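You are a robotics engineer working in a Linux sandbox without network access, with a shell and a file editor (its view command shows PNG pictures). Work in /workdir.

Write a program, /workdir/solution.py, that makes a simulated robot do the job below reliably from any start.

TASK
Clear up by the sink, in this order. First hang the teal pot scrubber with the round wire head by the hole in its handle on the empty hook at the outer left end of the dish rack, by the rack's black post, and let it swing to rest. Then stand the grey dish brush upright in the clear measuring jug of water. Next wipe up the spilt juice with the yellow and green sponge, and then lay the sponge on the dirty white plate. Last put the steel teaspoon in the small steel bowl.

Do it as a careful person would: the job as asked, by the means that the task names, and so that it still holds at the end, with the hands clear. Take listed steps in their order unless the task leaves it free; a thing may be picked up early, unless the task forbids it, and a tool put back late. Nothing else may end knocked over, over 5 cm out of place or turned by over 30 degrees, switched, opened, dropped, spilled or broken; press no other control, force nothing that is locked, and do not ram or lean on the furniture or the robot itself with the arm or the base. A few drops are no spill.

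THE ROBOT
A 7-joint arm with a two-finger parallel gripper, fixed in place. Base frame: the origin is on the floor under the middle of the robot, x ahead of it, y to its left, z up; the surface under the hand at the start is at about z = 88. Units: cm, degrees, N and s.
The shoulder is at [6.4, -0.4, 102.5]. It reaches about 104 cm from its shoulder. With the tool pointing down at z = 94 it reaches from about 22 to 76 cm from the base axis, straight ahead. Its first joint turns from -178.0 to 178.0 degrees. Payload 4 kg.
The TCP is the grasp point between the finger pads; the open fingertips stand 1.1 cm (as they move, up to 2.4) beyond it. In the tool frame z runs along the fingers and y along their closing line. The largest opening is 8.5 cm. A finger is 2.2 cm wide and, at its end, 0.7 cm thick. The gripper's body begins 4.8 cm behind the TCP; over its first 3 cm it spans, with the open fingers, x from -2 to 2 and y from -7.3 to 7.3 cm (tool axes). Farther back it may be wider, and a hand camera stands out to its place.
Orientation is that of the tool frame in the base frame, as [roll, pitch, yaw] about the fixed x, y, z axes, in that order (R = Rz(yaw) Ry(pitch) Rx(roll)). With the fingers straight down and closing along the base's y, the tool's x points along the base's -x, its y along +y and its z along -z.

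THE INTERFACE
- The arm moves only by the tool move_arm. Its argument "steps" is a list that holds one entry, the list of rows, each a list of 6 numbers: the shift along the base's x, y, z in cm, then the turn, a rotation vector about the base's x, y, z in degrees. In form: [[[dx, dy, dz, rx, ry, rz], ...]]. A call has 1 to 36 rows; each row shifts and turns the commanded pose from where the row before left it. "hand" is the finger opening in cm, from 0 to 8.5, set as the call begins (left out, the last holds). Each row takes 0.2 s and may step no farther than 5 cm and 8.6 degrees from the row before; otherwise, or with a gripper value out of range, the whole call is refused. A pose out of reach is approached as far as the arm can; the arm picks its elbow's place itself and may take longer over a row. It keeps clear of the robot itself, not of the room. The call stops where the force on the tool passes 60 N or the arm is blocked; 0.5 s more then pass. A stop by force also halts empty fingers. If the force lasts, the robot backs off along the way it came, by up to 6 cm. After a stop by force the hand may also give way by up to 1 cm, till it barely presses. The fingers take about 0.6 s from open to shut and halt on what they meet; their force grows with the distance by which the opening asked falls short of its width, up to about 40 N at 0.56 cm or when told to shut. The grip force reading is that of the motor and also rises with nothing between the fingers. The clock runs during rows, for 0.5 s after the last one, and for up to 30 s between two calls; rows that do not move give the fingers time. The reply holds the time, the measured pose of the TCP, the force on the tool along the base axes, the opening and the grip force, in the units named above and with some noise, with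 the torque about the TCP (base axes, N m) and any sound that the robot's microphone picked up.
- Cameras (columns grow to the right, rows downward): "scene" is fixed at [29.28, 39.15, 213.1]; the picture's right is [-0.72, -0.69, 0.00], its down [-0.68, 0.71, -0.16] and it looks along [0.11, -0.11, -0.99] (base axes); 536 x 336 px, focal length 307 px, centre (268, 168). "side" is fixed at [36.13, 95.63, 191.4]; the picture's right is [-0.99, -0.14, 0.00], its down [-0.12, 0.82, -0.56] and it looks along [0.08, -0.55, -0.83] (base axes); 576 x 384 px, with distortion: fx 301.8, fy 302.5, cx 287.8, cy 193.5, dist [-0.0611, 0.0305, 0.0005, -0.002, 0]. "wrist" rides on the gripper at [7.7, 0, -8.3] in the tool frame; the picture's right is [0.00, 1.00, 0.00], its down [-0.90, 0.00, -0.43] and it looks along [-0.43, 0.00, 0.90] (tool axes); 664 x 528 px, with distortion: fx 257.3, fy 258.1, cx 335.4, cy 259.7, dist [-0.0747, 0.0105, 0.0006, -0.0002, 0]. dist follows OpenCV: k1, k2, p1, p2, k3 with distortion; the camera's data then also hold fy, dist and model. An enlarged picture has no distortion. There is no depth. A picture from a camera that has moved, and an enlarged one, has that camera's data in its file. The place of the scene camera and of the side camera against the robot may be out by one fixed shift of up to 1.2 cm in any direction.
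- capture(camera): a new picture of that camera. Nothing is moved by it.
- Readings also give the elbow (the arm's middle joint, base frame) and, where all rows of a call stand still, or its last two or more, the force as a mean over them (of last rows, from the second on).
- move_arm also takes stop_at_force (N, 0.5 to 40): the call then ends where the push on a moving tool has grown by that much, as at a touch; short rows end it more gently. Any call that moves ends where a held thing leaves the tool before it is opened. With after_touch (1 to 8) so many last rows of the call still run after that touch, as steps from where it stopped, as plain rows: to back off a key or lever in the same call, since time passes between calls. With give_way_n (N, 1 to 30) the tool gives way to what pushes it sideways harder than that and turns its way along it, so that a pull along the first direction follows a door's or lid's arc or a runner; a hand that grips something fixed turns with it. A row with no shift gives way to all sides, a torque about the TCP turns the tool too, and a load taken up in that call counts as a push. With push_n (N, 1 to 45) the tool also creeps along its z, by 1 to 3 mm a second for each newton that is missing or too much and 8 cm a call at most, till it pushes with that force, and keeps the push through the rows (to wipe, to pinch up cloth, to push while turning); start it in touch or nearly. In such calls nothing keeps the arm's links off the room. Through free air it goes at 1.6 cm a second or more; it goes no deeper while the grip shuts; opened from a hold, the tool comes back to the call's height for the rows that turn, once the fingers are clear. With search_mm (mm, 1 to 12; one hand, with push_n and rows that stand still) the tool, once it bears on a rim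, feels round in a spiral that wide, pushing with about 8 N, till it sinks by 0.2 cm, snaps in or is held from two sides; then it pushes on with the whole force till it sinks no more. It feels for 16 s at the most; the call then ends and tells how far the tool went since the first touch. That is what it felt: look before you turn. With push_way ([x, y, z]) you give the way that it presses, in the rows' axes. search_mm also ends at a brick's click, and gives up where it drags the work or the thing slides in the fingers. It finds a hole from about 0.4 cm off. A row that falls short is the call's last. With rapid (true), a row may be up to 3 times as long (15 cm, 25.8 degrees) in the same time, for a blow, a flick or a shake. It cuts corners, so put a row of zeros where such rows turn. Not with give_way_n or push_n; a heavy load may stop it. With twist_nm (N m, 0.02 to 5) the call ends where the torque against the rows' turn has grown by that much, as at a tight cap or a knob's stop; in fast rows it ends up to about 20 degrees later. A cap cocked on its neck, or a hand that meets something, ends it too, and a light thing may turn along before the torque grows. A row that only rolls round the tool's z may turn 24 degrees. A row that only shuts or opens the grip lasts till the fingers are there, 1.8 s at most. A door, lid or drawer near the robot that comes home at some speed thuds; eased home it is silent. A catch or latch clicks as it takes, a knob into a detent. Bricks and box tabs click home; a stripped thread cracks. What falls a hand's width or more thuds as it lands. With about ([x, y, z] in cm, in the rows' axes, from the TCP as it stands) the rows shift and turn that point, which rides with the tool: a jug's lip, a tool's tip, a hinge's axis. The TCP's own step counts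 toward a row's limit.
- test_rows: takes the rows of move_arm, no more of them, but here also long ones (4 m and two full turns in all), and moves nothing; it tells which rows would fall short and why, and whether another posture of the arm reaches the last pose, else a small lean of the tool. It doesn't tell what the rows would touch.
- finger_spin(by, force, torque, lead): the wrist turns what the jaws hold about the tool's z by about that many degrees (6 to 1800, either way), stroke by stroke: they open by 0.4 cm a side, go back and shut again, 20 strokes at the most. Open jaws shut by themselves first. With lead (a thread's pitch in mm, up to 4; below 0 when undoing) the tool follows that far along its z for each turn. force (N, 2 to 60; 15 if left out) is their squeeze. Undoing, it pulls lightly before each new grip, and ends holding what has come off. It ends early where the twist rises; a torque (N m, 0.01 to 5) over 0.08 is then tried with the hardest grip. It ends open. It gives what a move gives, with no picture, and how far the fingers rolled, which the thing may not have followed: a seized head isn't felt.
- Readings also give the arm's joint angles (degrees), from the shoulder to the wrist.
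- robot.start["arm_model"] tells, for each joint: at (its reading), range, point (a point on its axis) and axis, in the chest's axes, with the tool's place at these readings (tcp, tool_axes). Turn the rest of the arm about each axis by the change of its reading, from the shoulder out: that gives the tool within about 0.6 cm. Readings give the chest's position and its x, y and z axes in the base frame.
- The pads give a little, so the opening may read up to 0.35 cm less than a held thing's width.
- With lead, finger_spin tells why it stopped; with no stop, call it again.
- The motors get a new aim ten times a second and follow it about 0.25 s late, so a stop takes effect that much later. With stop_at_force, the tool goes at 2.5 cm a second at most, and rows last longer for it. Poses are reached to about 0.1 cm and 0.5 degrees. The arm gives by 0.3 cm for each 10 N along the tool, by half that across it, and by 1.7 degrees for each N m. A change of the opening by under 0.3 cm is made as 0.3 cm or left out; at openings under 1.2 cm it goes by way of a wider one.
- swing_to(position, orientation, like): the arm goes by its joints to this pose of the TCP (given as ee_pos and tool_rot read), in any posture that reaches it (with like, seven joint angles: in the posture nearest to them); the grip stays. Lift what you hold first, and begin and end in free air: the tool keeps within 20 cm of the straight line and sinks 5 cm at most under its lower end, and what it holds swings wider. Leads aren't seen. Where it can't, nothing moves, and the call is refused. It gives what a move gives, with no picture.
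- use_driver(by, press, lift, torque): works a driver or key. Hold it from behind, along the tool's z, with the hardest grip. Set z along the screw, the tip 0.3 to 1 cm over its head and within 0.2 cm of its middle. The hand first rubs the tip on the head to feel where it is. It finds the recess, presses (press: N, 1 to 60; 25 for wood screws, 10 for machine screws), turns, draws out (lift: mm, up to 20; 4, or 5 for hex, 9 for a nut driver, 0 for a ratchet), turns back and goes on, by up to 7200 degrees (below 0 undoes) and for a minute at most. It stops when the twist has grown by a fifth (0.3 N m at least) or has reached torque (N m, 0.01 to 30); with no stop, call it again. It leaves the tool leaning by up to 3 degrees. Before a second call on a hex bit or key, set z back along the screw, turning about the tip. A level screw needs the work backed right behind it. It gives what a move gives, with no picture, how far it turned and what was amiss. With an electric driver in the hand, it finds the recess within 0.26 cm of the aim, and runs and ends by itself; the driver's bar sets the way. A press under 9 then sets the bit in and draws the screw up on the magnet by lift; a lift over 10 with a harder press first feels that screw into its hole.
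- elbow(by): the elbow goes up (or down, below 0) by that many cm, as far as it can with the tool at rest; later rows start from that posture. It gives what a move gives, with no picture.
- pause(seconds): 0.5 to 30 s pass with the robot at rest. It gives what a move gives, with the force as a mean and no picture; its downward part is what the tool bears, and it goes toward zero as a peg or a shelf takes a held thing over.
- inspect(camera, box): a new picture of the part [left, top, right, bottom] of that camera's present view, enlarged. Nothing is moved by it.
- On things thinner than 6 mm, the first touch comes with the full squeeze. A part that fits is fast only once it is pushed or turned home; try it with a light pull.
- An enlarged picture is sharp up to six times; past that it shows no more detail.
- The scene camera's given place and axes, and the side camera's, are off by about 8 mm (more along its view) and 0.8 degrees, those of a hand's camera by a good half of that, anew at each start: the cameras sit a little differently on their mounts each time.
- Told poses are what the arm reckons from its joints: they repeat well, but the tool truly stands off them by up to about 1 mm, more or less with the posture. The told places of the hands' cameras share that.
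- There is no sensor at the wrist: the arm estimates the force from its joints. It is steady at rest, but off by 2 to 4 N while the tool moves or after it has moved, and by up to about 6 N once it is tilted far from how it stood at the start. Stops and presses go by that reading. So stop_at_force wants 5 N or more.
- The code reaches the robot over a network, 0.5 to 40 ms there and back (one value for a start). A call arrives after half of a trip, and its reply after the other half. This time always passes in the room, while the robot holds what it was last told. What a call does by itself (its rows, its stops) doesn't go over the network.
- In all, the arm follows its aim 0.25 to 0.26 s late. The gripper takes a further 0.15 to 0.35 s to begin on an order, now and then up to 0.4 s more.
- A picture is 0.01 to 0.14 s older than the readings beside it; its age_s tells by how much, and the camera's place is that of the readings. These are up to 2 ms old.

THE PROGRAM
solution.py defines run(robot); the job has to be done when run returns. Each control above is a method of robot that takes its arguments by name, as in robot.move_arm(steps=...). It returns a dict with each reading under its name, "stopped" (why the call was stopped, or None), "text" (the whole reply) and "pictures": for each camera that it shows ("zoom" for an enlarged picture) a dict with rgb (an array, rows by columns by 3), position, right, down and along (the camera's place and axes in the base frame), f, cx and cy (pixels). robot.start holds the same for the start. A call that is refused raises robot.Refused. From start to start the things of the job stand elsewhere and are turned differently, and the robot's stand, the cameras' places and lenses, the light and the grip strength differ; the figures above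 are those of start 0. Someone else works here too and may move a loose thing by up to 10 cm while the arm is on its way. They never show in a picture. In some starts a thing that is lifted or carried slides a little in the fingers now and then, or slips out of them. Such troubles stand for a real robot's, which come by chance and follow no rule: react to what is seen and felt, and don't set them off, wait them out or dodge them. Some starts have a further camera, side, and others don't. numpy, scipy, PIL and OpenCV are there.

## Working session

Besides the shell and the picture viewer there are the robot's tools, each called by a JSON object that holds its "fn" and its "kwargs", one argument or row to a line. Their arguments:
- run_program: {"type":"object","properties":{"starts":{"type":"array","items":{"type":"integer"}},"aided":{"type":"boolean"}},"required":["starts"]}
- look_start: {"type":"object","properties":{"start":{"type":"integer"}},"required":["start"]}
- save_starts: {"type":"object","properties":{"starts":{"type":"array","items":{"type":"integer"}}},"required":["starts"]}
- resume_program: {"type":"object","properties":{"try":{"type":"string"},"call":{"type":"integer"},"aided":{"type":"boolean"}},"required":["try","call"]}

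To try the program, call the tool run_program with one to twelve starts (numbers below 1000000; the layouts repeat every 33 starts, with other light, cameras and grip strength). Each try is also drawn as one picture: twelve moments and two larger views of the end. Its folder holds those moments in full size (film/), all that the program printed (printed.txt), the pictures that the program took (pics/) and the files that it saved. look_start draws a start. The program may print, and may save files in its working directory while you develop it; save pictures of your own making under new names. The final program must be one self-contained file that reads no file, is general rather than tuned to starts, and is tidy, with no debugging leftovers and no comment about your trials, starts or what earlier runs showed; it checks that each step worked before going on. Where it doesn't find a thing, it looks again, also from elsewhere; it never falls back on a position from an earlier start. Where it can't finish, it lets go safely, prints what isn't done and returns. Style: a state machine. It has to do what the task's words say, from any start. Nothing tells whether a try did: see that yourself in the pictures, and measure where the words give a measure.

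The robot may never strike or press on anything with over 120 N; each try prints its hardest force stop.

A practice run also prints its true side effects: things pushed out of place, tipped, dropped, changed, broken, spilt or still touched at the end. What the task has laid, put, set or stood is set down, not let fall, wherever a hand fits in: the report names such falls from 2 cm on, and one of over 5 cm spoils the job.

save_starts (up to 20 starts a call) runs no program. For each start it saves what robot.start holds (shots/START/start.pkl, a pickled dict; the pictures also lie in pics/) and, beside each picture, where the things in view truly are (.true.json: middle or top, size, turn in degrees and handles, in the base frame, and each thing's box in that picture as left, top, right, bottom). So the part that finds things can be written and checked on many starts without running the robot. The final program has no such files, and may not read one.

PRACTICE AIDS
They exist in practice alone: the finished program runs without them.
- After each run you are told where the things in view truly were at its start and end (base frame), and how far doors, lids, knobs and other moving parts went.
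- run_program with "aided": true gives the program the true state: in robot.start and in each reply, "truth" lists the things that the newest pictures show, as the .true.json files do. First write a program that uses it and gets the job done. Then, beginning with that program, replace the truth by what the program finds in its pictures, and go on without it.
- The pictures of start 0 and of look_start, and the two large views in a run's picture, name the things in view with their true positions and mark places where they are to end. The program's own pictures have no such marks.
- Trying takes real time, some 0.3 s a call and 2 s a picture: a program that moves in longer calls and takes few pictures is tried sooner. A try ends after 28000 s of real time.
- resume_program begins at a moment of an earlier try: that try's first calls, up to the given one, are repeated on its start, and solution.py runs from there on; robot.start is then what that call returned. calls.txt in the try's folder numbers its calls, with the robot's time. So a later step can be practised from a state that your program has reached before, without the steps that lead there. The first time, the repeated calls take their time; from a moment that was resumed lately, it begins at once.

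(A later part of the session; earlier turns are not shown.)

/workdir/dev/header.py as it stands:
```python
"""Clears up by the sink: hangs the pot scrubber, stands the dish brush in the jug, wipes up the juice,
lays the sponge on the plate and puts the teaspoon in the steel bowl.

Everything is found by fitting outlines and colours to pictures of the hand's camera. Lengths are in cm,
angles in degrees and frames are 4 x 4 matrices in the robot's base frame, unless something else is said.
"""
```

```bash
cd /workdir; ls; cat dev/mk_final.sh dev/mk_dev.sh; wc -l src/*.py; ls runs 2>/dev/null | tail -30
```

```text
dev
pics
runs
shots
solution.py
src
start0
view
cd /workdir; cat dev/header.py src/*.py | grep -v REPORT > solution.py; python -c "import solution"; awk 'length > 120 {print FILENAME": "FNR": "length}' solution.py; python -m pyflakes solution.py 2>/dev/null
# mk_dev.sh [run call [experiment.py]]
cd /workdir; (cat src/*.py; [ -n "$1" ] && echo "RESUME = ('$1', $2)"; [ -n "$3" ] && cat dev/$3; cat dev/trace_run.py) > solution.py; python -c "import solution"
  111 src/10_geometry.py
  400 src/20_arm.py
  209 src/30_things.py
  260 src/35_pictures.py
   70 src/38_looks.py
  248 src/40_sight.py
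  480 src/50_job.py
 1778 total
032_start34
032_start53
033_start100
033_start101
033_start102
033_start103
033_start104
033_start105
033_start106
033_start107
033_start108
033_start109
033_start110
033_start111
034_start104
034_start105
034_start107
035_start105
036_start112
036_start113
036_start114
036_start115
036_start116
036_start117
036_start118
036_start119
036_start120
036_start121
036_start122
036_start123
```

```bash
cd /workdir; cat src/50_job.py
```

```text
# ---------------------------------------------------------------- the job

class State(Enum):
    SURVEY = auto()
    FIND_HOOK = auto()
    PICK = auto()
    SHIFT = auto()
    HANG = auto()
    STAND = auto()
    WIPE = auto()
    LAY = auto()
    PUT = auto()
    CHECK = auto()
    RECOVER = auto()
    GIVE_UP = auto()
    PARK = auto()
    DONE = auto()


@dataclass(frozen=True)
class Step:
    words: str
    utensil: Utensil
    state: State
    vessel: Vessel = None


STEPS = (Step("hang the pot scrubber on the hook", SCRUBBER, State.HANG),
         Step("stand the dish brush in the jug", BRUSH, State.STAND, JUG),
         Step("wipe up the juice", SPONGE, State.WIPE),
         Step("lay the sponge on the plate", SPONGE, State.LAY, PLATE),
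         Step("put the teaspoon in the bowl", SPOON, State.PUT, BOWL))
TRIES_PER_STEP = 14


class Job:
    """The state machine: each state is the method of its name, and returns the state that follows."""

    def __init__(self, robot):
        self.arm = Arm(robot)
        self.planner = self.arm.planner
        self.sight = Sight(robot, self.arm)
        self.left, self.troubles = list(STEPS), 0
        self.places = {}
        self.rack = self.hook = self.clutter = self.spill = self.home = None

    @property
    def step(self):
        return self.left[0]

    def run(self):
        state = State.SURVEY
        while state is not State.DONE:
            try:
                state = getattr(self, state.name.lower())()
            except (Trouble, self.arm.robot.Refused) as trouble:
                print(f"{state.name.lower()}: {trouble}")
                state = State.DONE if state in (State.GIVE_UP, State.PARK) else State.RECOVER
            if state in (State.RECOVER, State.SHIFT):
                self.troubles += 1
                if self.troubles >= TRIES_PER_STEP:
                    state = State.GIVE_UP
        for step in self.left:
            print(f"not done: {step.words}")

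    # ------------------------------------------------------------ finding things

    def settle(self, thing, frame):
        """Notes where a thing is, or with None that this is not known."""
        self.places[thing] = frame
        self.planner.obstacles.pop(thing.name, None)
        if frame is not None:
            self.planner.obstacles[thing.name] = thing.obstacle(frame)

    def overlook(self, bearing):
        """Takes the camera over the counter, at this bearing from where the scene camera aims."""
        foot = self.arm.kinematics.points[0]
        base = shift(*foot[:2]) @ turn(Z, heading(self.sight.middle - foot) + bearing)
        frames = [[base @ shift(reach, 0, COUNTER + height) @ turn(Y, -25) @ DOWN]
                  for reach, height in lattice((38, 32), (38, 44))]
        self.arm.travel(self.choose(frames, np.arange(4) / 4, self.arm.load)[1])

    def look_at(self, point, distances=(32, 38, 45), avoid=()):
        """Takes the camera to a free place near a point, well away from the places to avoid, and returns that place."""
        frames, costs = views(point, distances, self.arm.held is not None)
        costs = costs + (self.troubles > 1) * self.planner.random.random(len(costs))
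        for place in avoid:
            costs = costs + 3 * (np.linalg.norm((frames[:, 0] @ CAMERA)[:, :3, 3] - place, axis=1) < 12)
        self.arm.travel(self.choose(frames, costs, self.arm.load)[1])
        return (self.arm.tool @ CAMERA)[:3, 3]

    def find(self, thing, from_here=True):
        """Looks for a thing from here, then from two places by its last one, then all over the counter."""
        near, frame, tried = self.places.get(thing), None, []
        if near is not None:
            if from_here:
                frame = self.sight.search(thing, near)
            while frame is None and len(tried) < 2:
                tried.append(self.look_at(np.r_[carry(near, LOOKS[thing][0].middle)[:2], COUNTER + 3], avoid=tried))
                frame = self.sight.search(thing, near)
        for bearing in (0, -30, 25, -55, 50):
            if frame is None:
                self.overlook(bearing)
                frame = self.sight.search(thing)
        for spot in carry(self.rack, lattice((-36, -14), (45, 24, 3), (0,))):
            if frame is None:
                self.look_at(spot)
                frame = self.sight.search(thing)
        if frame is None:
            raise Trouble(f"the {thing.name} is nowhere to be seen")
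        self.settle(thing, frame)
        self.clutter.forget(thing.obstacle(frame))
        return frame

    def confirm(self, thing):
        """A last look from where the hand is: has the thing been moved since it was found?"""
        if self.sight.gone(thing, self.places[thing]):
            raise Trouble(f"the {thing.name} is no longer where it was")

    def note_spill(self, points):
        self.spill = points
        if points is not None:
            self.clutter.forget(Balls(np.insert(points, 3, 1.0, axis=1)))

    def survey(self):
        """Finds the rack, the things and the clutter from over the counter."""
        self.arm.fingers(WIDE_OPEN)
        pictures, self.rack = [], None
        for bearing in (22, -8, -38, -65, 50, -95, 80):
            if self.rack is None:
                self.overlook(bearing)
                pictures.append(self.sight.picture())
                self.rack = self.sight.rack(pictures) if len(pictures) > 2 else None
        if self.rack is None:
            raise Trouble("the dish rack is nowhere to be seen")
        self.home, self.clutter = self.arm.posture, Clutter(pictures, self.sight.middle, self.rack)
        self.planner.obstacles.update(furniture(self.rack), clutter=self.clutter)
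        for seeing in (self.sight, *pictures):
            seeing.worktop = worktop(self.rack)
        for thing in LOOKS:
            self.settle(thing, self.sight.locate(thing, pictures))
            if self.places[thing] is not None:
                self.clutter.forget(thing.obstacle(self.places[thing]))
        self.note_spill(self.sight.spill(pictures))
        for vessel in (JUG, PLATE, BOWL):
            if self.places[vessel] is None:
                self.find(vessel)
        return State.FIND_HOOK

    def find_hook(self):
        """Measures the hook from three places, with the hand turned as it will be for hanging."""
        guess = self.rack @ HOOK_ON_RACK
        ready = on_hook(guess, -5, 1.5, 20) @ SCRUBBER.grasps()[0][0]
        pictures = []
        self.planner.obstacles.pop("hook", None)
        self.arm.fingers(1.5)
        for side in (9, 5, 1):
            offsets = lattice((0, -2, -4), (side, side - 1.5), (0, -1.5, 1.5))
            offsets[:, 1] += 1.5 * (self.troubles % 2)
            frames = [[shift(*(guess[:3, :3] @ offset)) @ ready] for offset in offsets]
            index, posture = self.choose(frames, np.linalg.norm(offsets - offsets[0], axis=1) / 6)
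            self.arm.go(frames[index][0]) if pictures else self.arm.travel(posture)
            pictures.append(self.sight.enlarged(carry(guess, (1.2, 0, 0.8)), 5.0))
        self.hook = self.sight.hook(pictures, guess)
        if self.hook is None:
            raise Trouble("the empty hook is not to be seen")
        self.rack = shift(*(self.hook - guess)[:2, 3]) @ self.rack
        self.planner.obstacles.update(furniture(self.rack))
        self.planner.obstacles["hook"] = Balls(np.insert(carry(self.hook, along(HOOK_WIRE, 1)), 3, 0.3, axis=1))
        return State.PICK

    # ------------------------------------------------------------ planning

    def choose(self, ways, costs, load=(), touching=(), opening=None):
        """The index and the first posture of the best of the tool's ways."""
        opening = self.arm.opening if opening is None else opening
        postures, more = self.planner.rate(ways, self.arm.posture, opening, load, touching)
        index = int(np.argmin(costs + more))
        if not np.isfinite(costs[index] + more[index]):
            raise Trouble("no clear way within reach")
        return index, postures[index]

    def goals(self, state):
        """The frames through which a held thing may be led in this state, their costs, and what it may touch."""
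        if state is State.HANG:
            return *hanging_ways(self.hook), ("hook",)
        if state is State.STAND:
            return *standing_ways(self.places[JUG], self.places[BOWL]), ("counter", JUG.name)
        if state is State.WIPE:
            return *wiping_ways(self.spill, self.places[PLATE]), ("counter", PLATE.name)
        if state is State.LAY:
            return *laying_ways([self.places[PLATE][:3, 3]], 0.6), ("counter", PLATE.name)
        return *putting_ways(self.places[BOWL]), ("counter", BOWL.name)

    def rate_goals(self, utensil, in_hand, near, frames, costs, touching):
        """The tool's ways for these frames of a held thing, ending with the hand's retreat, and their rating."""
        ways = frames @ inverse(in_hand)
        ways = np.concatenate([ways, backed(ways[:, -1:], 7)], axis=1)
        postures, more = self.planner.rate(ways, near, utensil.opening, utensil.balls_in(in_hand), touching)
        return postures, costs + more

    def rate_grasps(self, utensil, frames):
        ways = np.stack([backed(frames, 10), frames, backed(frames, 0, 6)], axis=1)
        return ways, *self.planner.rate(ways, self.arm.posture, utensil.opening, touching=("counter", PLATE.name))

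    def plan_grasp(self, utensil, place):
        """A grasp that also serves for what follows, its first posture and the next state."""
        uses = [self.goals(step.state) for step in self.left if step.utensil is utensil]
        for any_hold in (False, True):
            grasps, costs = utensil.grasps(any_hold)
            _, postures, more = self.rate_grasps(utensil, place @ grasps)
            costs, best, least = costs + more, None, np.inf
            for index in np.argsort(costs)[:16]:
                if costs[index] < least - 0.3:
                    total = costs[index] + sum(
                        self.rate_goals(utensil, inverse(grasps[index]), postures[index], *use)[1].min()
                        for use in ([] if any_hold else uses))
                    if total < least:
                        best, least = index, total
            if best is not None:
                return grasps[best], postures[best], State.SHIFT if any_hold else self.step.state
        raise Trouble(f"the {utensil.name} cannot be gripped where it lies")

    # ------------------------------------------------------------ handling

    def pick(self):
        """Goes over the step's utensil, makes sure that it still lies there, grips it and lifts it."""
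        utensil, arm = self.step.utensil, self.arm
        if self.step.state is State.WIPE and self.spill is None:
            self.find_spill()
        if self.places.get(utensil) is None:
            self.find(utensil)
        for _ in range(4):
            place = self.places[utensil]
            self.planner.obstacles.pop(utensil.name, None)
            grasp, posture, following = self.plan_grasp(utensil, place)
            self.settle(utensil, place)
            arm.travel(posture)
            arm.fingers(WIDE_OPEN)
            seen = self.find(utensil)
            if max(apart(arm.tool, backed(seen @ grasp, 10))) < 6 and apart(place, seen)[0] < 2:
                break
        else:
            raise Trouble(f"the {utensil.name} does not stay in one place")
        way = self.rate_grasps(utensil, (seen @ grasp)[None])[0][0]
        del self.planner.obstacles[utensil.name]
        arm.go(backed(way[1], 7), backed(way[1], 2.5), hand=utensil.opening)
        if arm.glide(way[1], step=0.3, stop_at_force=7):
            arm.go(backed(arm.tool, 0.15))
        self.confirm(utensil)
        arm.fingers(utensil.squeeze)
        arm.pause(0.5)
        if not utensil.is_held(arm.reading) or apart(arm.tool, way[1])[0] > 1.5:
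            raise Trouble(f"the fingers missed the {utensil.name}")
        arm.held, arm.in_hand = utensil, inverse(arm.tool) @ seen
        arm.in_hand[1, 3] -= carry(arm.in_hand, utensil.middle(grasp[0, 3]))[1]
        self.planner.risk = self.clutter.risk(tuple(self.planner.obstacles.values()))
        lift = 2.5 + np.linalg.norm(arm.load[:, :3], axis=1).max() / 3
        arm.go(shift(z=1.5) @ arm.tool, shift(z=lift) @ arm.tool, step=1.5)
        arm.in_hand = self.sight.hold(utensil, arm.in_hand)
        return following

    def approach(self):
        """Carries the held thing to its goal, checks the hold and returns the frames to go on by."""
        arm = self.arm
        for _ in range(4):
            frames, costs, touching = self.goals(self.step.state)
            postures, costs = self.rate_goals(arm.held, arm.in_hand, arm.posture, frames, costs, touching)
            index = int(np.argmin(costs))
            if not np.isfinite(costs[index]):
                return None
            arm.travel(postures[index])
            arm.in_hand = self.sight.hold(arm.held, arm.in_hand)
            distance, angle = apart(arm.tool, frames[index, 0] @ inverse(arm.in_hand))
            if distance < 2.5 and angle < 8:
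                return frames[index]
        raise Trouble(f"the {arm.held.name} keeps sliding in the fingers")

    def lower(self, frame, beyond=0.3):
        """Sets the held thing down gently at this frame; tells whether something took its weight."""
        tool = frame @ inverse(self.arm.in_hand)
        if tool[2, 3] + 1.0 < self.arm.tool[2, 3] and self.arm.glide(shift(z=1.0) @ tool, step=0.5, stop_at_force=8):
            return True
        return self.arm.glide(shift(z=-beyond) @ tool, step=0.15, stop_at_force=5)

    def release(self, rest):
        """Opens the fingers and draws the hand back from a thing that is expected to rest at this frame."""
        arm, utensil = self.arm, self.arm.held
        arm.held = None
        arm.fingers(min(utensil.width + 1.2, WIDE_OPEN))
        arm.fingers(utensil.opening)
        self.settle(utensil, rest)
        arm.go(backed(arm.tool, 7), step=1.2)

    def shift(self):
        """Lays the held thing on a free part of the counter, where it can be gripped afresh."""
        arm, utensil = self.arm, self.arm.held
        spots = carry(self.rack, lattice(range(-38, -9, 5), range(0, 66, 6), (0,)))
        frames, costs = laying_ways(spots, pitch=30)
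        frames = frames[self.clutter.bare(carry(frames[:, 1], utensil.balls[:, :3] * (1, 1, 0)))]
        costs = np.linalg.norm(frames[:, 1, :3, 3] - arm.tool[:3, 3], axis=1) / 60
        postures, costs = self.rate_goals(utensil, arm.in_hand, arm.posture, frames, costs, ("counter",))
        costs += self.rate_grasps(utensil, frames[:, 1] @ utensil.grasps()[0][0])[2]
        if not np.isfinite(costs).any():
            raise Trouble(f"there is no free place for the {utensil.name}")
        index = int(np.argmin(costs))
        arm.travel(postures[index])
        self.lower(frames[index, 1])
        self.release(frames[index, 1])
        return State.FIND_HOOK if utensil is SCRUBBER else State.PICK

    def hang(self):
        way, arm = self.approach(), self.arm
        if way is None:
            return State.SHIFT
        arm.go(way[0] @ inverse(arm.in_hand), step=1.0)
        arm.in_hand = self.sight.hold(SCRUBBER, arm.in_hand)
        tools = way @ inverse(arm.in_hand)
        arm.go(between(tools[0], tools[1], 0.6), step=0.6)
        threaded = not arm.glide(*tools[1:-1], step=0.25, stop_at_force=12) and self.lower(way[-1], 1.4)
        if not threaded:
            passed = int(np.argmin(np.linalg.norm(tools[:, :3, 3] - arm.tool[:3, 3], axis=1)))
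            arm.glide(*tools[min(passed, len(tools) - 2)::-1], step=0.4)
            raise Trouble("the hole missed the hook")
        arm.go(shift(z=0.15) @ arm.tool)
        self.release(on_hook(self.hook, 1.3, -1.25, 0))
        return State.CHECK

    def stand(self):
        way, arm = self.approach(), self.arm
        if way is None:
            return State.SHIFT
        arm.go(way[1] @ inverse(arm.in_hand))
        arm.in_hand = self.sight.hold(BRUSH, arm.in_hand)
        arm.go(way[1] @ inverse(arm.in_hand))
        if (arm.glide(way[2] @ inverse(arm.in_hand), step=0.5, stop_at_force=8)
                or self.sight.gone(JUG, self.places[JUG])):
            arm.go(way[1] @ inverse(arm.in_hand))
            raise Trouble("the brush did not go into the jug")
        arm.go(shift(z=1.2) @ way[3] @ inverse(arm.in_hand), step=1.5)
        self.lower(way[3])
        self.release(way[3])
        return State.CHECK

    def find_spill(self):
        for bearing in (0, 25, -30):
            self.overlook(bearing)
            self.note_spill(self.sight.spill([self.sight.picture()]))
            if self.spill is not None:
                return
        raise Trouble("the spilt juice is nowhere to be seen")

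    def wipe(self):
        self.find(PLATE, from_here=False)
        way, arm = self.approach(), self.arm
        if way is None:
            return State.SHIFT
        self.lower(way[1], 0.45)
        pressed = shift(z=arm.tool[2, 3] - (way[1] @ inverse(arm.in_hand))[2, 3])
        a, b, c, d = pressed @ way[2:] @ inverse(arm.in_hand)
        arm.go(a, b, a, b, c, d, c, d, a, b, c, d, step=1.5)
        arm.go(way[0] @ inverse(arm.in_hand))
        return State.CHECK

    def lay(self):
        return self.set_down()

    def put(self):
        return self.set_down()

    def set_down(self):
        way, arm = self.approach(), self.arm
        if way is None:
            return State.SHIFT
        arm.go(way[0] @ inverse(arm.in_hand), shift(z=4) @ way[-1] @ inverse(arm.in_hand), step=1.5)
        self.lower(way[-1])
        self.confirm(self.step.vessel)
        if apart(arm.tool @ arm.in_hand, way[-1])[0] > 2:
            raise Trouble(f"something is in the {arm.held.name}'s way")
        self.release(way[-1])
        return State.CHECK

    # ------------------------------------------------------------ checking, and what follows trouble

    def check(self):
        """Goes on to the next step if the pictures show this one done, and otherwise back to it."""
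        step = self.step
        if not {State.HANG: self.hangs, State.WIPE: self.is_wiped}.get(step.state, self.is_in_vessel)():
            raise Trouble(f"still to do: {step.words}")
        self.left.pop(0)
        self.troubles = 0
        if not self.left:
            return State.PARK
        return self.step.state if self.arm.held else State.PICK

    def hangs(self):
        """Whether the scrubber is seen on the hook and at rest."""
        ready = on_hook(self.hook, -7, 1.5, 12) @ SCRUBBER.grasps()[0][0]
        if apart(self.arm.tool, ready)[0] > 5:
            self.arm.travel(self.choose([[backed(ready, d)] for d in (0, 3, 6)], np.arange(3) / 3)[1])
        seen = []
        for _ in range(20):
            self.arm.pause(0.7)
            seen.append(self.sight.hanging(self.hook))
            if seen[-1] is None:
                return False
            if len(seen) > 2 and np.ptp(carry(np.array(seen[-3:]), SCRUBBER.middle(19)), axis=0).max() < 0.4:
                break
        self.settle(SCRUBBER, seen[-1])
        return True

    def is_wiped(self):
        """Whether the counter is clean where the juice was; otherwise what is left is the spill."""
        self.look_at(self.spill.mean(axis=0), (28, 34, 40))
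        rest = self.sight.traces(self.spill)
        if rest is not None:
            self.spill = rest
        return rest is None

    def is_in_vessel(self):
        """Whether the step's utensil is seen in its vessel, from one of three places."""
        utensil, place, tried = self.step.utensil, self.places[self.step.vessel], []
        for _ in range(3):
            tried.append(self.look_at(place[:3, 3] + Z * self.step.vessel.height, avoid=tried))
            frame = self.sight.resting(utensil, self.step.vessel, place)
            if frame is not None:
                self.settle(utensil, frame)
                return True
        return False

    def back_off(self):
        """Moves the hand a little way into freer air."""
        arm = self.arm
        frames = np.array([backed(arm.tool, back, rise) for back, rise in lattice((0, 3, 6), (0, 3, 6))])
        postures, able = arm.kinematics.track(frames, np.tile(arm.posture, (len(frames), 1)))
        gaps = np.minimum(self.planner.clearance(postures, arm.opening, arm.load), 4)
        index = int(np.argmax(np.where(able, gaps, -np.inf)))
        if index:
            arm.glide(frames[index], step=1.0)

    def recover(self):
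        """Frees the hand and takes up the work where it stands."""
        arm, utensil = self.arm, self.step.utensil
        if not arm.held and arm.opening < utensil.opening - 0.5:
            arm.fingers(utensil.opening)
        self.back_off()
        if self.rack is None or any(self.places.get(vessel) is None for vessel in (JUG, PLATE, BOWL)):
            return State.SURVEY
        if self.hook is None:
            return State.FIND_HOOK if self.troubles % 3 else State.SURVEY
        if arm.held:
            if self.step.vessel:
                self.find(self.step.vessel, from_here=False)
            return self.step.state if self.troubles % 3 else State.SHIFT
        arm.pause(1.0)
        if arm.lost_at is not None:
            self.places[utensil], arm.lost_at = arm.lost_at, None
        try:
            self.find(utensil, from_here=False)
        except Trouble:
            return State.PICK if self.step.state is State.WIPE else State.CHECK
        return State.PICK

    def give_up(self):
        """Lays down whatever is held, so that nothing falls."""
        self.back_off()
        if self.arm.held:
            self.shift()
        return State.PARK

    def park(self):
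        if self.home is not None:
            self.arm.travel(self.home)
        return State.DONE


def run(robot):
    Job(robot).run()
```

```bash
cd /workdir; cat src/40_sight.py; cat src/30_things.py
```

```text
# ---------------------------------------------------------------- seeing

def hand_hulls(opening):
    """Sets of points in the tool frame whose hulls cover the hand as its camera sees it."""
    half, tip = opening / 2, fingertip(opening)
    pad = lattice((-1.25, 1.25), (half - 0.15, half + 1.1), (tip + 0.15, tip - 4))
    link = np.vstack([lattice((-1.6, 1.6), (half, half + 2), (tip - 3.3, tip - 4.8)),
                      lattice((-2, 2), (half + 3,), (tip - 5.3,)), lattice((-2.1, 2.1), (1, 6), (-8,))])
    palm = np.vstack([lattice((-2, 2), (-4, 4), (-5.2,)), lattice((3.8,), (-3.5, 3.5), (-8,))])
    return [palm] + [part * (1, side, 1) for part in (pad, link) for side in (1, -1)]


def load_hulls(balls):
    """Sets of points whose hulls cover a row of balls."""
    corners = balls[:, None, :3] + (0.75 * balls[:, None, 3:] + 0.2) * lattice(*[(-1, 1)] * 3)
    return np.concatenate([corners[:-1], corners[1:]], axis=1)


class Clutter:
    """Whatever else stands on the counter beside the rack: it may fill any column that no picture looks through."""
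    TALLEST = 21

    def __init__(self, pictures, middle, rack):
        self.plan = Plan(pictures, middle, 70, 1.0)
        levels = self.plan.points + np.arange(self.TALLEST + 12)[:, None, None, None] * Z
        self.empty = np.zeros(levels.shape[:3], bool)
        for picture in pictures:
            counter = self.open_counter(picture)
            self.empty |= np.array([picture.sample(counter, picture.project(level)) > 0.5 for level in levels])
        x, y, _ = np.moveaxis(carry(inverse(rack), self.plan.points), -1, 0)
        self.top = worktop(rack).gap(self.plan.points) == 0
        self.open = 1.0 * (ndimage.binary_erosion(self.empty[0]) & ndimage.binary_erosion(self.top, iterations=2))
        self.empty[0] |= (x < -36) | (y < 2.5)
        self.empty[self.TALLEST:] = True
        self.distance = None

    @staticmethod
    def open_counter(picture):
        """The pixels of the wide, smooth stretches that have the counter's colour."""
        smooth = (cv2.blur(picture.layer(Colour.BARE), (3, 3)) > 0.25) & (np.linalg.norm(picture.edges, axis=2) < 0.55)
        labels = ndimage.label(ndimage.binary_erosion(smooth & (picture.clear > 0.5), iterations=2))[0]
        wide = np.bincount(labels.ravel()) > 2500
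        return ndimage.binary_dilation(wide[labels] & (labels > 0), iterations=4).astype(np.float32)

    def forget(self, obstacle):
        """Takes a thing that is known otherwise out of the clutter."""
        self.empty[0] |= obstacle.gap(self.plan.points + Z) < 1.5
        self.distance = None

    def gap(self, points):
        if self.distance is None:
            self.empty[0] = ~ndimage.binary_opening(~self.empty[0], np.ones((3, 3)))
            self.distance = ndimage.distance_transform_edt(np.logical_or.accumulate(self.empty)) - 1.0
        return self.plan.read(self.distance, points) + np.maximum(points[..., 2] - COUNTER - len(self.distance), 0)

    def bare(self, points):
        """Which rows of points lie wholly on dry, open counter."""
        return np.all(self.plan.read(self.open, points) > 0.9, axis=1)

    def risk(self, obstacles):
        """A function that tells how bad a fall from each point would be: least from low over the open counter."""
        free = self.top & (Several(obstacles).gap(self.plan.points + 2.5 * Z) > 0)
        room = ndimage.distance_transform_edt(free) - ndimage.distance_transform_edt(~free)
        room = ndimage.gaussian_filter(room, 1.5)

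        def badness(points):
            inside, height = self.plan.read(room, points), np.maximum(points[..., 2] - COUNTER, 0)
            return 0.5 + 0.5 * np.tanh((2 + height / 6 - inside) / 5) + np.maximum(-inside, 0) / 25 + height / 80
        return badness


class Sight:
    """Takes pictures with the hand's camera and finds the things in them."""

    def __init__(self, robot, arm):
        self.robot, self.arm = robot, arm
        scene, self.lens = robot.start["pictures"]["scene"], Picture(robot.start["pictures"]["wrist"], CAMERA)
        place, direction = np.array(scene["position"]), np.array(scene["along"])
        self.middle = place + direction * (COUNTER - place[2]) / direction[2]
        self.mounting, self.counter, self.worktop = self.calibrate(self.lens), None, None

    @staticmethod
    def calibrate(picture):
        """The camera's true frame on the tool, from where the wide-open finger pads show."""
        offsets = np.pad(lattice(*[np.linspace(-1.2, 1.2, 25)] * 3) * (1, 1, 1.5), ((0, 0), (0, 3)))
        frames, score = picture.frame @ moves(offsets) @ inverse(CAMERA), rating(PADS, [picture])
        return inverse(refine(score, frames[np.argmax(score(frames))], (0.06, 0.06, 0.06, 0, 0, 0))[0]) @ picture.frame

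    def develop(self, data, scale=1.0, past_load=True):
        """A picture with the hand masked, and its colours told against that of the counter."""
        picture, hulls = Picture(data, self.mounting, scale), hand_hulls(self.arm.opening)
        if past_load and self.arm.held:
            hulls += list(load_hulls(self.arm.load))
        for hull in hulls:
            picture.hide(carry(picture.tool, hull))
        if self.counter is None:
            pixels = picture.project(Plan([], self.middle, 18).points)
            light, clear = picture.sample(picture.light, pixels), picture.sample(picture.clear, pixels)
            self.counter = np.median(light[clear > 0.9], axis=0)
        picture.tone, picture.worktop = (picture.light - self.counter) @ TONE, self.worktop
        return picture

    def picture(self, past_load=True):
        return self.develop(self.robot.capture(camera="wrist")["pictures"]["wrist"], past_load=past_load)

    def enlarged(self, point, half):
        """An enlarged picture that shows so many cm to either side of a point."""
        local, size = carry(inverse(self.arm.tool @ self.mounting), point), np.array(self.lens.clear.shape[::-1])
        reach = size * np.clip(self.lens.focal[1] * half / max(local[2], 1) / size[1], 1 / 12, 1 / 2)
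        centre = np.clip(self.lens.project(carry(self.lens.frame, local)), reach, size - reach)
        corners = np.r_[centre - reach, centre + reach].astype(int).tolist()
        return self.develop(self.robot.inspect(camera="wrist", box=corners)["pictures"]["zoom"], 0.5)

    # ------------------------------------------------------------ things on the counter

    def fitted(self, thing, pictures, frame):
        """The frame on the counter near this one at which a thing best fits the pictures, and its score."""
        fits, middle, head = [], LOOKS[thing][0].middle, LOOKS[thing][0].outlines[-1][:, :3].mean(axis=0)
        turns = moves(np.pad(np.arange(0, 360, 3.0)[:, None], ((0, 0), (5, 0))))
        turned = np.vstack([frame @ pose(pivot) @ turns @ pose(-pivot) for pivot in (middle, head)])
        borne = 1.0
        if isinstance(thing, Utensil):
            borne = np.mean(1 / (1 + self.worktop.gap(carry(turned, thing.balls[:, :3] * (1, 1, 0))) ** 2), axis=1)
        for look in LOOKS[thing]:
            score = rating(look.alone, pictures)
            found = refine(score, turned[np.argmax(score(turned) * borne)], (0.5, 0.5, 0, 0, 0, 2.5), middle)[0]
            fits.append((found, rating(look, pictures)(found[None])[0]))
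        return best(fits)

    def exposed(self, thing, plan, pictures):
        """The cells of a plan on which a thing can lie, and which no other thing hides in all the pictures."""
        others = {name: obstacle for name, obstacle in self.arm.planner.obstacles.items() if name != thing.name}
        known = Several([obstacle for name, obstacle in others.items() if name not in ("clutter", PLATE.name)])
        rays = np.array([(picture.place - plan.points) / (picture.place[2] - COUNTER) for picture in pictures])
        seen = known.gap(plan.points + 2.5 * rays) > 1
        for height in (7, 11, 15):
            seen &= Several(others.values()).gap(plan.points + height * rays) > 0
        return seen.any(axis=0) & (self.worktop.gap(plan.points) < 1) & (others["wall"].gap(plan.points) > 11)

    def candidates(self, thing, pictures, near=None):
        """The three frames on the counter at which a thing most likely is, with their scores."""
        look = LOOKS[thing][0]
        plan = Plan(pictures, self.middle, 60) if near is None else Plan(pictures, near[:2, 3], 24)

        def merit(fit):
            return fit[1] if near is None else fit[1] / (1 + (apart(fit[0], near)[0] / 25) ** 2)

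        allowed = self.exposed(thing, plan, pictures) if isinstance(thing, Utensil) else None
        rough = [refine(rating(look, pictures), frame, (0.6, 0.6, 0, 0, 0, 4), look.middle, 80, 5)
                 for frame in plan.likely(look, YAWS.get(thing, range(0, 360, 6)), 6, allowed)]
        fits = [self.fitted(thing, pictures, frame) for frame, _ in sorted(rough, key=merit)[-3:]]
        return sorted(fits, key=merit, reverse=True)

    def locate(self, thing, pictures):
        """The frame of a thing that may be anywhere on the counter; None unless the pictures show it plainly."""
        frame, score = self.candidates(thing, pictures)[0]
        return frame if score > PLAIN[thing] else None

    def search(self, thing, near=None):
        """The frame of a thing as it is seen from here, with a closer look at doubtful places; None if it is not."""
        look = LOOKS[thing][0]
        for frame, score in self.candidates(thing, [self.picture()], near):
            if ENOUGH[thing] / 3 < score < PLAIN[thing]:
                frame, score = self.fitted(thing, [self.enlarged(carry(frame, look.middle), look.reach + 3)], frame)
            if score > ENOUGH[thing]:
                flipped = thing is SPONGE and near is not None and frame[:3, 0] @ near[:3, 0] < 0
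                return frame @ turn(Z, 180) if flipped else frame
        return None

    def gone(self, thing, frame):
        """Whether a new picture shows that a thing is not at this frame."""
        picture, looks = self.picture(), [look.alone for look in LOOKS[thing]]
        found, score = best(refine(rating(look, [picture]), frame, (0.4, 0.4, 0, 0, 0, 2), look.middle)
                            for look in looks)
        seen = picture.in_view(frame[None], looks[0])[0]
        REPORT.append((thing.name, seen, score, apart(found, frame)))
        return seen > 0.6 and (score < 0.6 * ENOUGH[thing] * seen or apart(found, frame)[0] > 1.5)

    def rack(self, pictures):
        """The frame of the dish rack, from its black foot and post and the sink by it; None if they are not seen."""
        frame, score = best(
            refine(rating(SINK_BY_RACK, pictures, 1), frame, (1, 1, 0, 0, 0, 2), SINK_BY_RACK.middle)
            for frame in Plan(pictures, self.middle, 80, 1.0).likely(SINK_BY_RACK, range(0, 360, 4), 5))
        return refine(rating(RACK, pictures, 1), frame, (0.5, 0.3, 0, 0, 0, 0))[0] if score > 0.65 else None

    @staticmethod
    def stains(plan):
        """The masks of the patches in a plan that have the juice's colour."""
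        labels, count = ndimage.label(ndimage.binary_opening(plan.layer(Colour.JUICE, unseen=0) > 0.35))
        return [labels == label + 1 for label in range(count)]

    def spill(self, pictures):
        """The points of the largest patch of juice with bare counter all round it; None if there is none."""
        plan = Plan(pictures, self.middle, 60)
        bare, patches = plan.layer(Colour.BARE) * (self.worktop.gap(plan.points) == 0), []
        for stain in self.stains(plan):
            border = ndimage.binary_dilation(stain, iterations=5) & ~ndimage.binary_dilation(stain, iterations=2)
            if 8 < stain.sum() * plan.cell ** 2 < 200 and np.median(bare[border]) > 0.5:
                patches.append(plan.points[stain])
        return max(patches, key=len, default=None)

    def traces(self, spill):
        """The points of a spill and its surroundings that are not seen to be clean; None if there are none."""
        picture = self.picture()
        plan = Plan([picture], spill.mean(axis=0), 11, 0.25)
        hidden = spill[picture.sample(picture.clear, picture.project(spill[None]))[0] < 0.5]
        patches = [plan.points[stain] for stain in self.stains(plan) if stain.sum() * plan.cell ** 2 > 0.7]
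        return np.vstack([*patches, hidden]) if patches or len(hidden) > len(spill) / 5 else None

    # ------------------------------------------------------------ things off the counter

    @staticmethod
    def hook(pictures, guess):
        """The frame of the empty hook's tip; None if it is not seen near the guess."""
        frame = refine(rating(HOOK, pictures, 1), guess, (1.3, 0.8, 0.5, 0, 0, 0), count=4000, rounds=6)[0]
        frame, score = refine(rating(HOOK, pictures, 1), frame, (0.1, 0.05, 0.05, 0, 0, 0))
        return frame if score > 0.56 * len(pictures) else None

    def hold(self, utensil, in_hand):
        """A held thing's frame on the tool, as it has slid and turned between the pads."""
        if utensil not in PLAY:
            return in_hand
        picture = self.picture(past_load=False)
        frame, score = best(refine(rating(look.alone, [picture]), picture.tool @ in_hand, PLAY[utensil],
                                   inverse(in_hand)[:3, 3], 500, 14) for look in LOOKS[utensil])
        REPORT.append((utensil.name, score))
        return inverse(picture.tool) @ frame if score > ENOUGH[utensil] else in_hand

    def hanging(self, hook):
        """The frame of the scrubber on the hook; None if it is not seen there."""
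        frame, score = refine(rating(SCRUBBER_LOOK, [self.picture()]), on_hook(hook, 1.3, -1.25, 0),
                              (0.2, 0.2, 0.3, 15, 6, 6), HOLE[:3, 3], 400)
        REPORT.append(('hanging', score))
        return frame if score > ENOUGH[SCRUBBER] else None

    def resting(self, utensil, vessel, place):
        """The frame of a thing in or on the vessel at this place; None if it is not seen there."""
        picture = self.picture()
        place = self.fitted(vessel, [picture], place)[0]
        look, frames = LOOKS[utensil][0].alone, place @ resting_frames(utensil)
        score = rating(look, [picture])
        frame, score = best(refine(score, frames[index], (0.4, 0.4, 0.3, 10, 3, 3), look.middle)
                            for index in np.argsort(-score(frames))[:5])
        REPORT.append(('resting', score))
        return frame if score > AT_REST[utensil] else None
REPORT = []


# ---------------------------------------------------------------- the things and the ways to handle them

@dataclass(frozen=True, eq=False)
class Utensil:
    """A thing to be picked up. Its frame lies on the counter, with x toward its working end."""
    name: str
    balls: np.ndarray
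    width: float            # where it is gripped
    widths: tuple           # finger openings at which it is held
    spots: tuple            # places along x to grip it, the best first
    tilts: tuple            # of the fingers toward the working end, the best first
    leans: tuple            # of the fingers to the side
    sides: tuple            # where the hand's camera is: 0 over the working end, 180 over the other
    other_spots: tuple = () # places that do for shifting it
    floor: float = 0.2      # the fingertips' gap to the counter
    squeeze: float = 0.0    # the opening asked for when gripping

    @property
    def opening(self):
        return min(self.width + 2.0, WIDE_OPEN)

    def is_held(self, reading):
        return self.widths[0] < reading["grip_width"] < self.widths[1] and reading["finger_force"] > 2

    def balls_in(self, frame):
        return np.column_stack([carry(frame, self.balls[:, :3]), self.balls[:, 3]])

    def obstacle(self, frame):
        return Balls(self.balls_in(frame))

    def middle(self, spot):
        """The point on the thing's axis at this place along x."""
        return np.array([spot, 0, np.interp(spot, self.balls[:, 0], self.balls[:, 2])])

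    def grasps(self, any_hold=False):
        """Tool frames in the thing's frame and their costs; with any_hold, those that only serve to shift it."""
        choices = (self.spots, self.tilts, self.leans, self.sides)
        if any_hold:
            choices = (self.spots + self.other_spots, range(-60, 61, 15), range(-30, 31, 10), (0, 180))
        frames, costs, hand = [], [], hand_balls(self.width + 1)
        for spot, tilt, lean, side in lattice(*choices):
            frame, middle = turn(X, lean) @ turn(Y, -tilt) @ DOWN @ turn(Z, side), self.middle(spot)
            corners = carry(frame, pad_corners(self.width + 1.5 * (lean != 0)))[:, 2]
            z = self.floor - min(corners.min(), carry(frame, pad_corners(self.width))[:, 2].min())
            x, y = frame[:2, 2] * (middle[2] - z) / frame[2, 2]
            frame = shift(spot - x, -y, z) @ frame
            if (self.floor + self.width * np.sin(np.radians(abs(lean))) < middle[2] + 0.1
                    and np.all(Balls(self.balls).gap(carry(frame, hand[:, :3])) > hand[:, 3] - 0.5)):
                frames.append(frame)
                costs.append(abs(spot - self.spots[0]) / 12 + abs(tilt - self.tilts[0]) / 60 + abs(lean) / 12)
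        return np.array(frames), np.array(costs)


@dataclass(frozen=True, eq=False)
class Vessel:
    """A round thing that stands on the counter. Its frame lies on the counter under its middle, x toward any handle."""
    name: str
    radius: float
    height: float
    hollow: bool = False
    spout_to_handle: tuple = ()

    def obstacle(self, frame):
        levels = (COUNTER, COUNTER + self.height)
        parts = [Block(frame, (0, 0), self.radius, *levels, self.hollow)]
        if self.spout_to_handle:
            parts.append(box(frame, self.spout_to_handle, (-1.5, 1.5), levels))
        return Several(parts)


SCRUBBER = Utensil("pot scrubber", np.vstack([along([(0, 0, 0.4, 1.15), (15, 0, 0.4, 1.2)], 2.2), (19.2, 0, 1.4, 3.5)]),
                   width=2.5, widths=(1.2, 3.2), floor=0.03,
                   spots=(9.3,), tilts=(0, -8, 8), leans=(0,), sides=(180,), other_spots=(5, 1.5, 12, 14.5))
BRUSH = Utensil("dish brush", along([(-11.7, 0, 0.6, 0.9), (-7, 0, 1.3, 1.25), (5, 0, 3, 1), (7.5, 0, 2.1, 2.1),
                                     (10, 0, 2, 2.5)], 2.7),
                width=2.5, widths=(0.9, 3.2),
                spots=(-6.5, -8.5), tilts=(45, 38, 52), leans=(0, -8, 8), sides=(0,), other_spots=(-3, 1, 4.5))
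SPONGE = Utensil("sponge", lattice((-2.9, 0, 2.9), (-1.4, 1.4), (1.6,), (1.8,)),
                 width=6.0, widths=(3.0, 6.6), floor=0.9, squeeze=4.0,
                 spots=(0,), tilts=(0, 15, -15, 25, -25, 35, -35, 45, -45), leans=(0, -6, 6), sides=(0, 180))
SPOON = Utensil("teaspoon", np.vstack([along([(-6.5, 0, 0.15, 0.5), (-3.5, 0, 0.35, 0.5), (1.7, 0, 1.3, 0.4)], 1.5),
                                       (5, 0, 0.8, 1.7)]),
                width=0.8, widths=(0.15, 1.6), floor=-0.03,
                spots=(-0.7, 0.5, -1.7), tilts=(0, 15, -15, 30), leans=(0,), sides=(0, 180), other_spots=(-3, 1.7))
JUG = Vessel("measuring jug", 6.0, 14.5, spout_to_handle=(-8.2, 10))
PLATE = Vessel("plate", 10.0, 2.0)
BEAKER = Vessel("beaker", 4.1, 16.2)
BOWL = Vessel("steel bowl", 7.0, 5.3, hollow=True)

HOOK_WIRE = np.array([(0, 0, 0), (0.9, 0, -0.79), (1.78, 0, -0.79), (2.48, 0, -0.16), (2.48, 0, 3.5)])
HOOK_ON_RACK = shift(14.8, 0.8, 29.3)
HOLE = shift(z=0.4)


def furniture(rack):
    """The dish rack and what is built round it. Its frame lies on the counter at the free end of its foot."""
    def part(xs, ys, zs):
        return box(rack, xs, ys, COUNTER + np.array(zs))

    return {"wall": part((27.5, 60), (-200, 200), (0, 150)),
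            "cupboard": part((-7, 30), (-200, 200), (64, 150)),
            "tall cupboard": part((-200, 30), (-200, -64), (-COUNTER, 150)),
            "shelf": part((-1.5, 24), (-80, -0.6), (34, 64)),
            "foot": part((-1, 24), (-1, 1), (0, 3.0)),
            "post": part((20.8, 24), (-1, 1), (0, 57)),
            "boards": part((19, 30), (5, 46), (0, 36)),
            "bottle and kettle": part((12, 30), (35, 200), (0, 29)),
            "hanging utensils": part((15.8, 24), (-70, -4.5), (13, 34)),
            "tap": part((-6.5, 24), (-39, -33), (0, 34))}


def worktop(rack):
    """The counter from its front edge to the wall, as far as the sink; by the sink it is less deep."""
    return Several([box(rack, (front, 27.5), (end, 100), (0, COUNTER)) for front, end in ((-45.7, -6.5), (-37, -16.5))])


def on_hook(hook, x, z, pitch, yaw=0.0):
    """The scrubber's frame with its hole at this place from the hook's tip, and its head swung out by pitch."""
    return hook @ shift(x, 0, z) @ turn(Z, yaw) @ turn(Y, 90 + pitch) @ turn(X, 180) @ inverse(HOLE)


def hanging_ways(hook):
    """Scrubber frames that lead its hole over the tip and down the wire, and their costs."""
    choices = lattice((20, 16, 12), (0, -8, 8))
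    ways = [[on_hook(hook, -3, 1.1, pitch, yaw), on_hook(hook, -0.33, 0.1, pitch, yaw),
             on_hook(hook, 0.45, -0.39, pitch, yaw), on_hook(hook, 0.9, -0.7, pitch - 4, yaw),
             on_hook(hook, 1.3, -0.8, 8, yaw), on_hook(hook, 1.3, -1.25, 8, yaw)] for pitch, yaw in choices]
    return np.array(ways), (20 - choices[:, 0]) / 15 + np.abs(choices[:, 1]) / 15


def in_jug(jug, side, roll, offset, height, lean):
    """The brush's frame, head down in the jug and leaning to a side."""
    return jug @ turn(Z, side) @ shift(offset, 0, height) @ turn(Y, 90 + lean) @ turn(X, roll) @ shift(-10, 0, -2)


def standing_ways(jug, bowl):
    """Brush frames from over the jug to leaning on its rim, away from the spout and the bowl, and their costs."""
    choices, ways = lattice(range(-105, 106, 35), range(0, 360, 30), (35, 20, 0)), []
    for side, roll, slant in choices:
        over = in_jug(jug, side, roll, 0, JUG.height + 7, 0)
        ways.append([over @ shift(10, 0, 2) @ turn(Y, -slant) @ shift(-10, 0, -2), over,
                     in_jug(jug, side, roll, 0, 5, 0), in_jug(jug, side, roll, -0.3, 3.0, 21)])
    toward_bowl = np.cos(np.radians(choices[:, 0] - heading(carry(inverse(jug), bowl[:3, 3])) + 30))
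    return np.array(ways), np.abs(choices[:, 1] - 180) / 600 + (35 - choices[:, 2]) / 40 + (1 + toward_bowl) / 2


def in_bowl(bowl, side, roll=0.0, offset=3.0, slope=31):
    """The spoon's frame with its tip on the bowl's bottom and its handle over the rim."""
    return bowl @ turn(Z, side) @ shift(offset, 0, 0.8) @ turn(Y, slope) @ shift(-6.3, 0, -0.5) @ turn(X, roll)


def putting_ways(bowl):
    """Spoon frames from over the bowl down into it, and their costs."""
    choices = lattice(range(0, 360, 15), range(-45, 46, 15), (0, 1))
    lying = np.array([in_bowl(bowl, side, roll, 3 - 1.5 * steep, 31 + 8 * steep) for side, roll, steep in choices])
    ways = np.stack([shift(z=rise) @ lying for rise in (BOWL.height + 2.5, 3, 0)], axis=1)
    return ways, np.abs(choices[:, 1]) / 150 + choices[:, 2] / 5


def leaning(head, level, play, rim, rolls):
    """Frames with a thing's head at a level within some play of the origin, and its handle on a rim (radius, z)."""
    x, y, side, roll = lattice(*[np.linspace(-play, play, 9)] * 2, range(0, 360, 6), rolls).T
    ahead = x * np.cos(np.radians(side)) + y * np.sin(np.radians(side))
    slope = np.degrees(np.arctan2(rim[1] - level, ahead + np.sqrt(np.abs(rim[0] ** 2 - x * x - y * y + ahead ** 2))))
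    turns = Rotation.from_euler("ZYX", np.column_stack([side, slope, roll]), degrees=True).as_rotvec(degrees=True)
    return moves(np.column_stack([x, y, np.full_like(x, level), turns])[np.hypot(x, y) <= play]) @ inverse(pose(head))


def resting_frames(utensil):
    """The frames, in that of its vessel, in which a thing may come to rest there."""
    if utensil is BRUSH:
        return leaning((10, 0, 2), 2.8, 3.0, (4.9, JUG.height), range(0, 360, 90))
    if utensil is SPOON:
        return leaning((6.3, 0, 0.6), 0.9, 5.2, (6.7, BOWL.height + 0.3), (0, 180))
    return moves(lattice(range(-4, 5), range(-4, 5), (0.6,), (0,), (0,), range(0, 180, 10)))


def laying_ways(spots, height=0.0, pitch=15):
    """Frames of a thing lying flat, from over the spots down onto them and turned every way, and their costs."""
    ways = [[shift(*spot[:2], COUNTER + height + rise) @ turn(Z, yaw) for rise in (9, 0)]
            for spot in spots for yaw in range(0, 360, pitch)]
    return np.array(ways), np.zeros(len(ways))


def wiping_ways(spill, plate):
    """Sponge frames for strokes to and fro in two lanes that cover the spill's points; nearness to the plate costs."""
    ways = []
    for yaw in range(0, 360, 15):
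        axes = shift(*spill.mean(axis=0)) @ turn(Z, yaw)
        local = carry(inverse(axes), spill)[:, :2]
        middle, half = (local.max(axis=0) + local.min(axis=0)) / 2, np.ptp(local, axis=0) / 2
        lane, stroke = max(half[0] - 3, 0.5), max(half[1] + 0.5, 3)
        ways.append([axes @ shift(*middle) @ shift(x * lane, y * stroke, z)
                     for x, y, z in ((0, 0, 9), (0, 0, 0), (-1, -1, 0), (-1, 1, 0), (1, 1, 0), (1, -1, 0))])
    reach = np.linalg.norm(carry(np.array(ways), SPONGE.balls[:, :3]) - plate[:3, 3], axis=-1).min(axis=(1, 2))
    return np.array(ways), np.maximum(PLATE.radius + 5 - reach, 0) ** 2 / 6


def views(point, distances, holding):
    """Tool frames from which the hand's camera sees a point clear of the fingers, and their costs."""
    choices = lattice(range(0, 360, 45), range(-135, 136, 45), (0, 20, 40), distances)
    choices = choices[(choices[:, 2] > 0) | (choices[:, 0] == 0)]
    aim = turn(X, -24) @ turn(Y, -18) if holding else turn(X, -10)
    frames = [shift(*point) @ turn(Z, azimuth) @ turn(Y, -slant) @ DOWN
              @ turn(Z, 90 + roll + 180 * (slant == 0 == roll)) @ shift(z=-distance) @ aim @ inverse(CAMERA)
              for azimuth, roll, slant, distance in choices]
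    return np.array(frames)[:, None], choices[:, 2] / 50 + np.abs(choices[:, 3] - distances[0]) / 30
```

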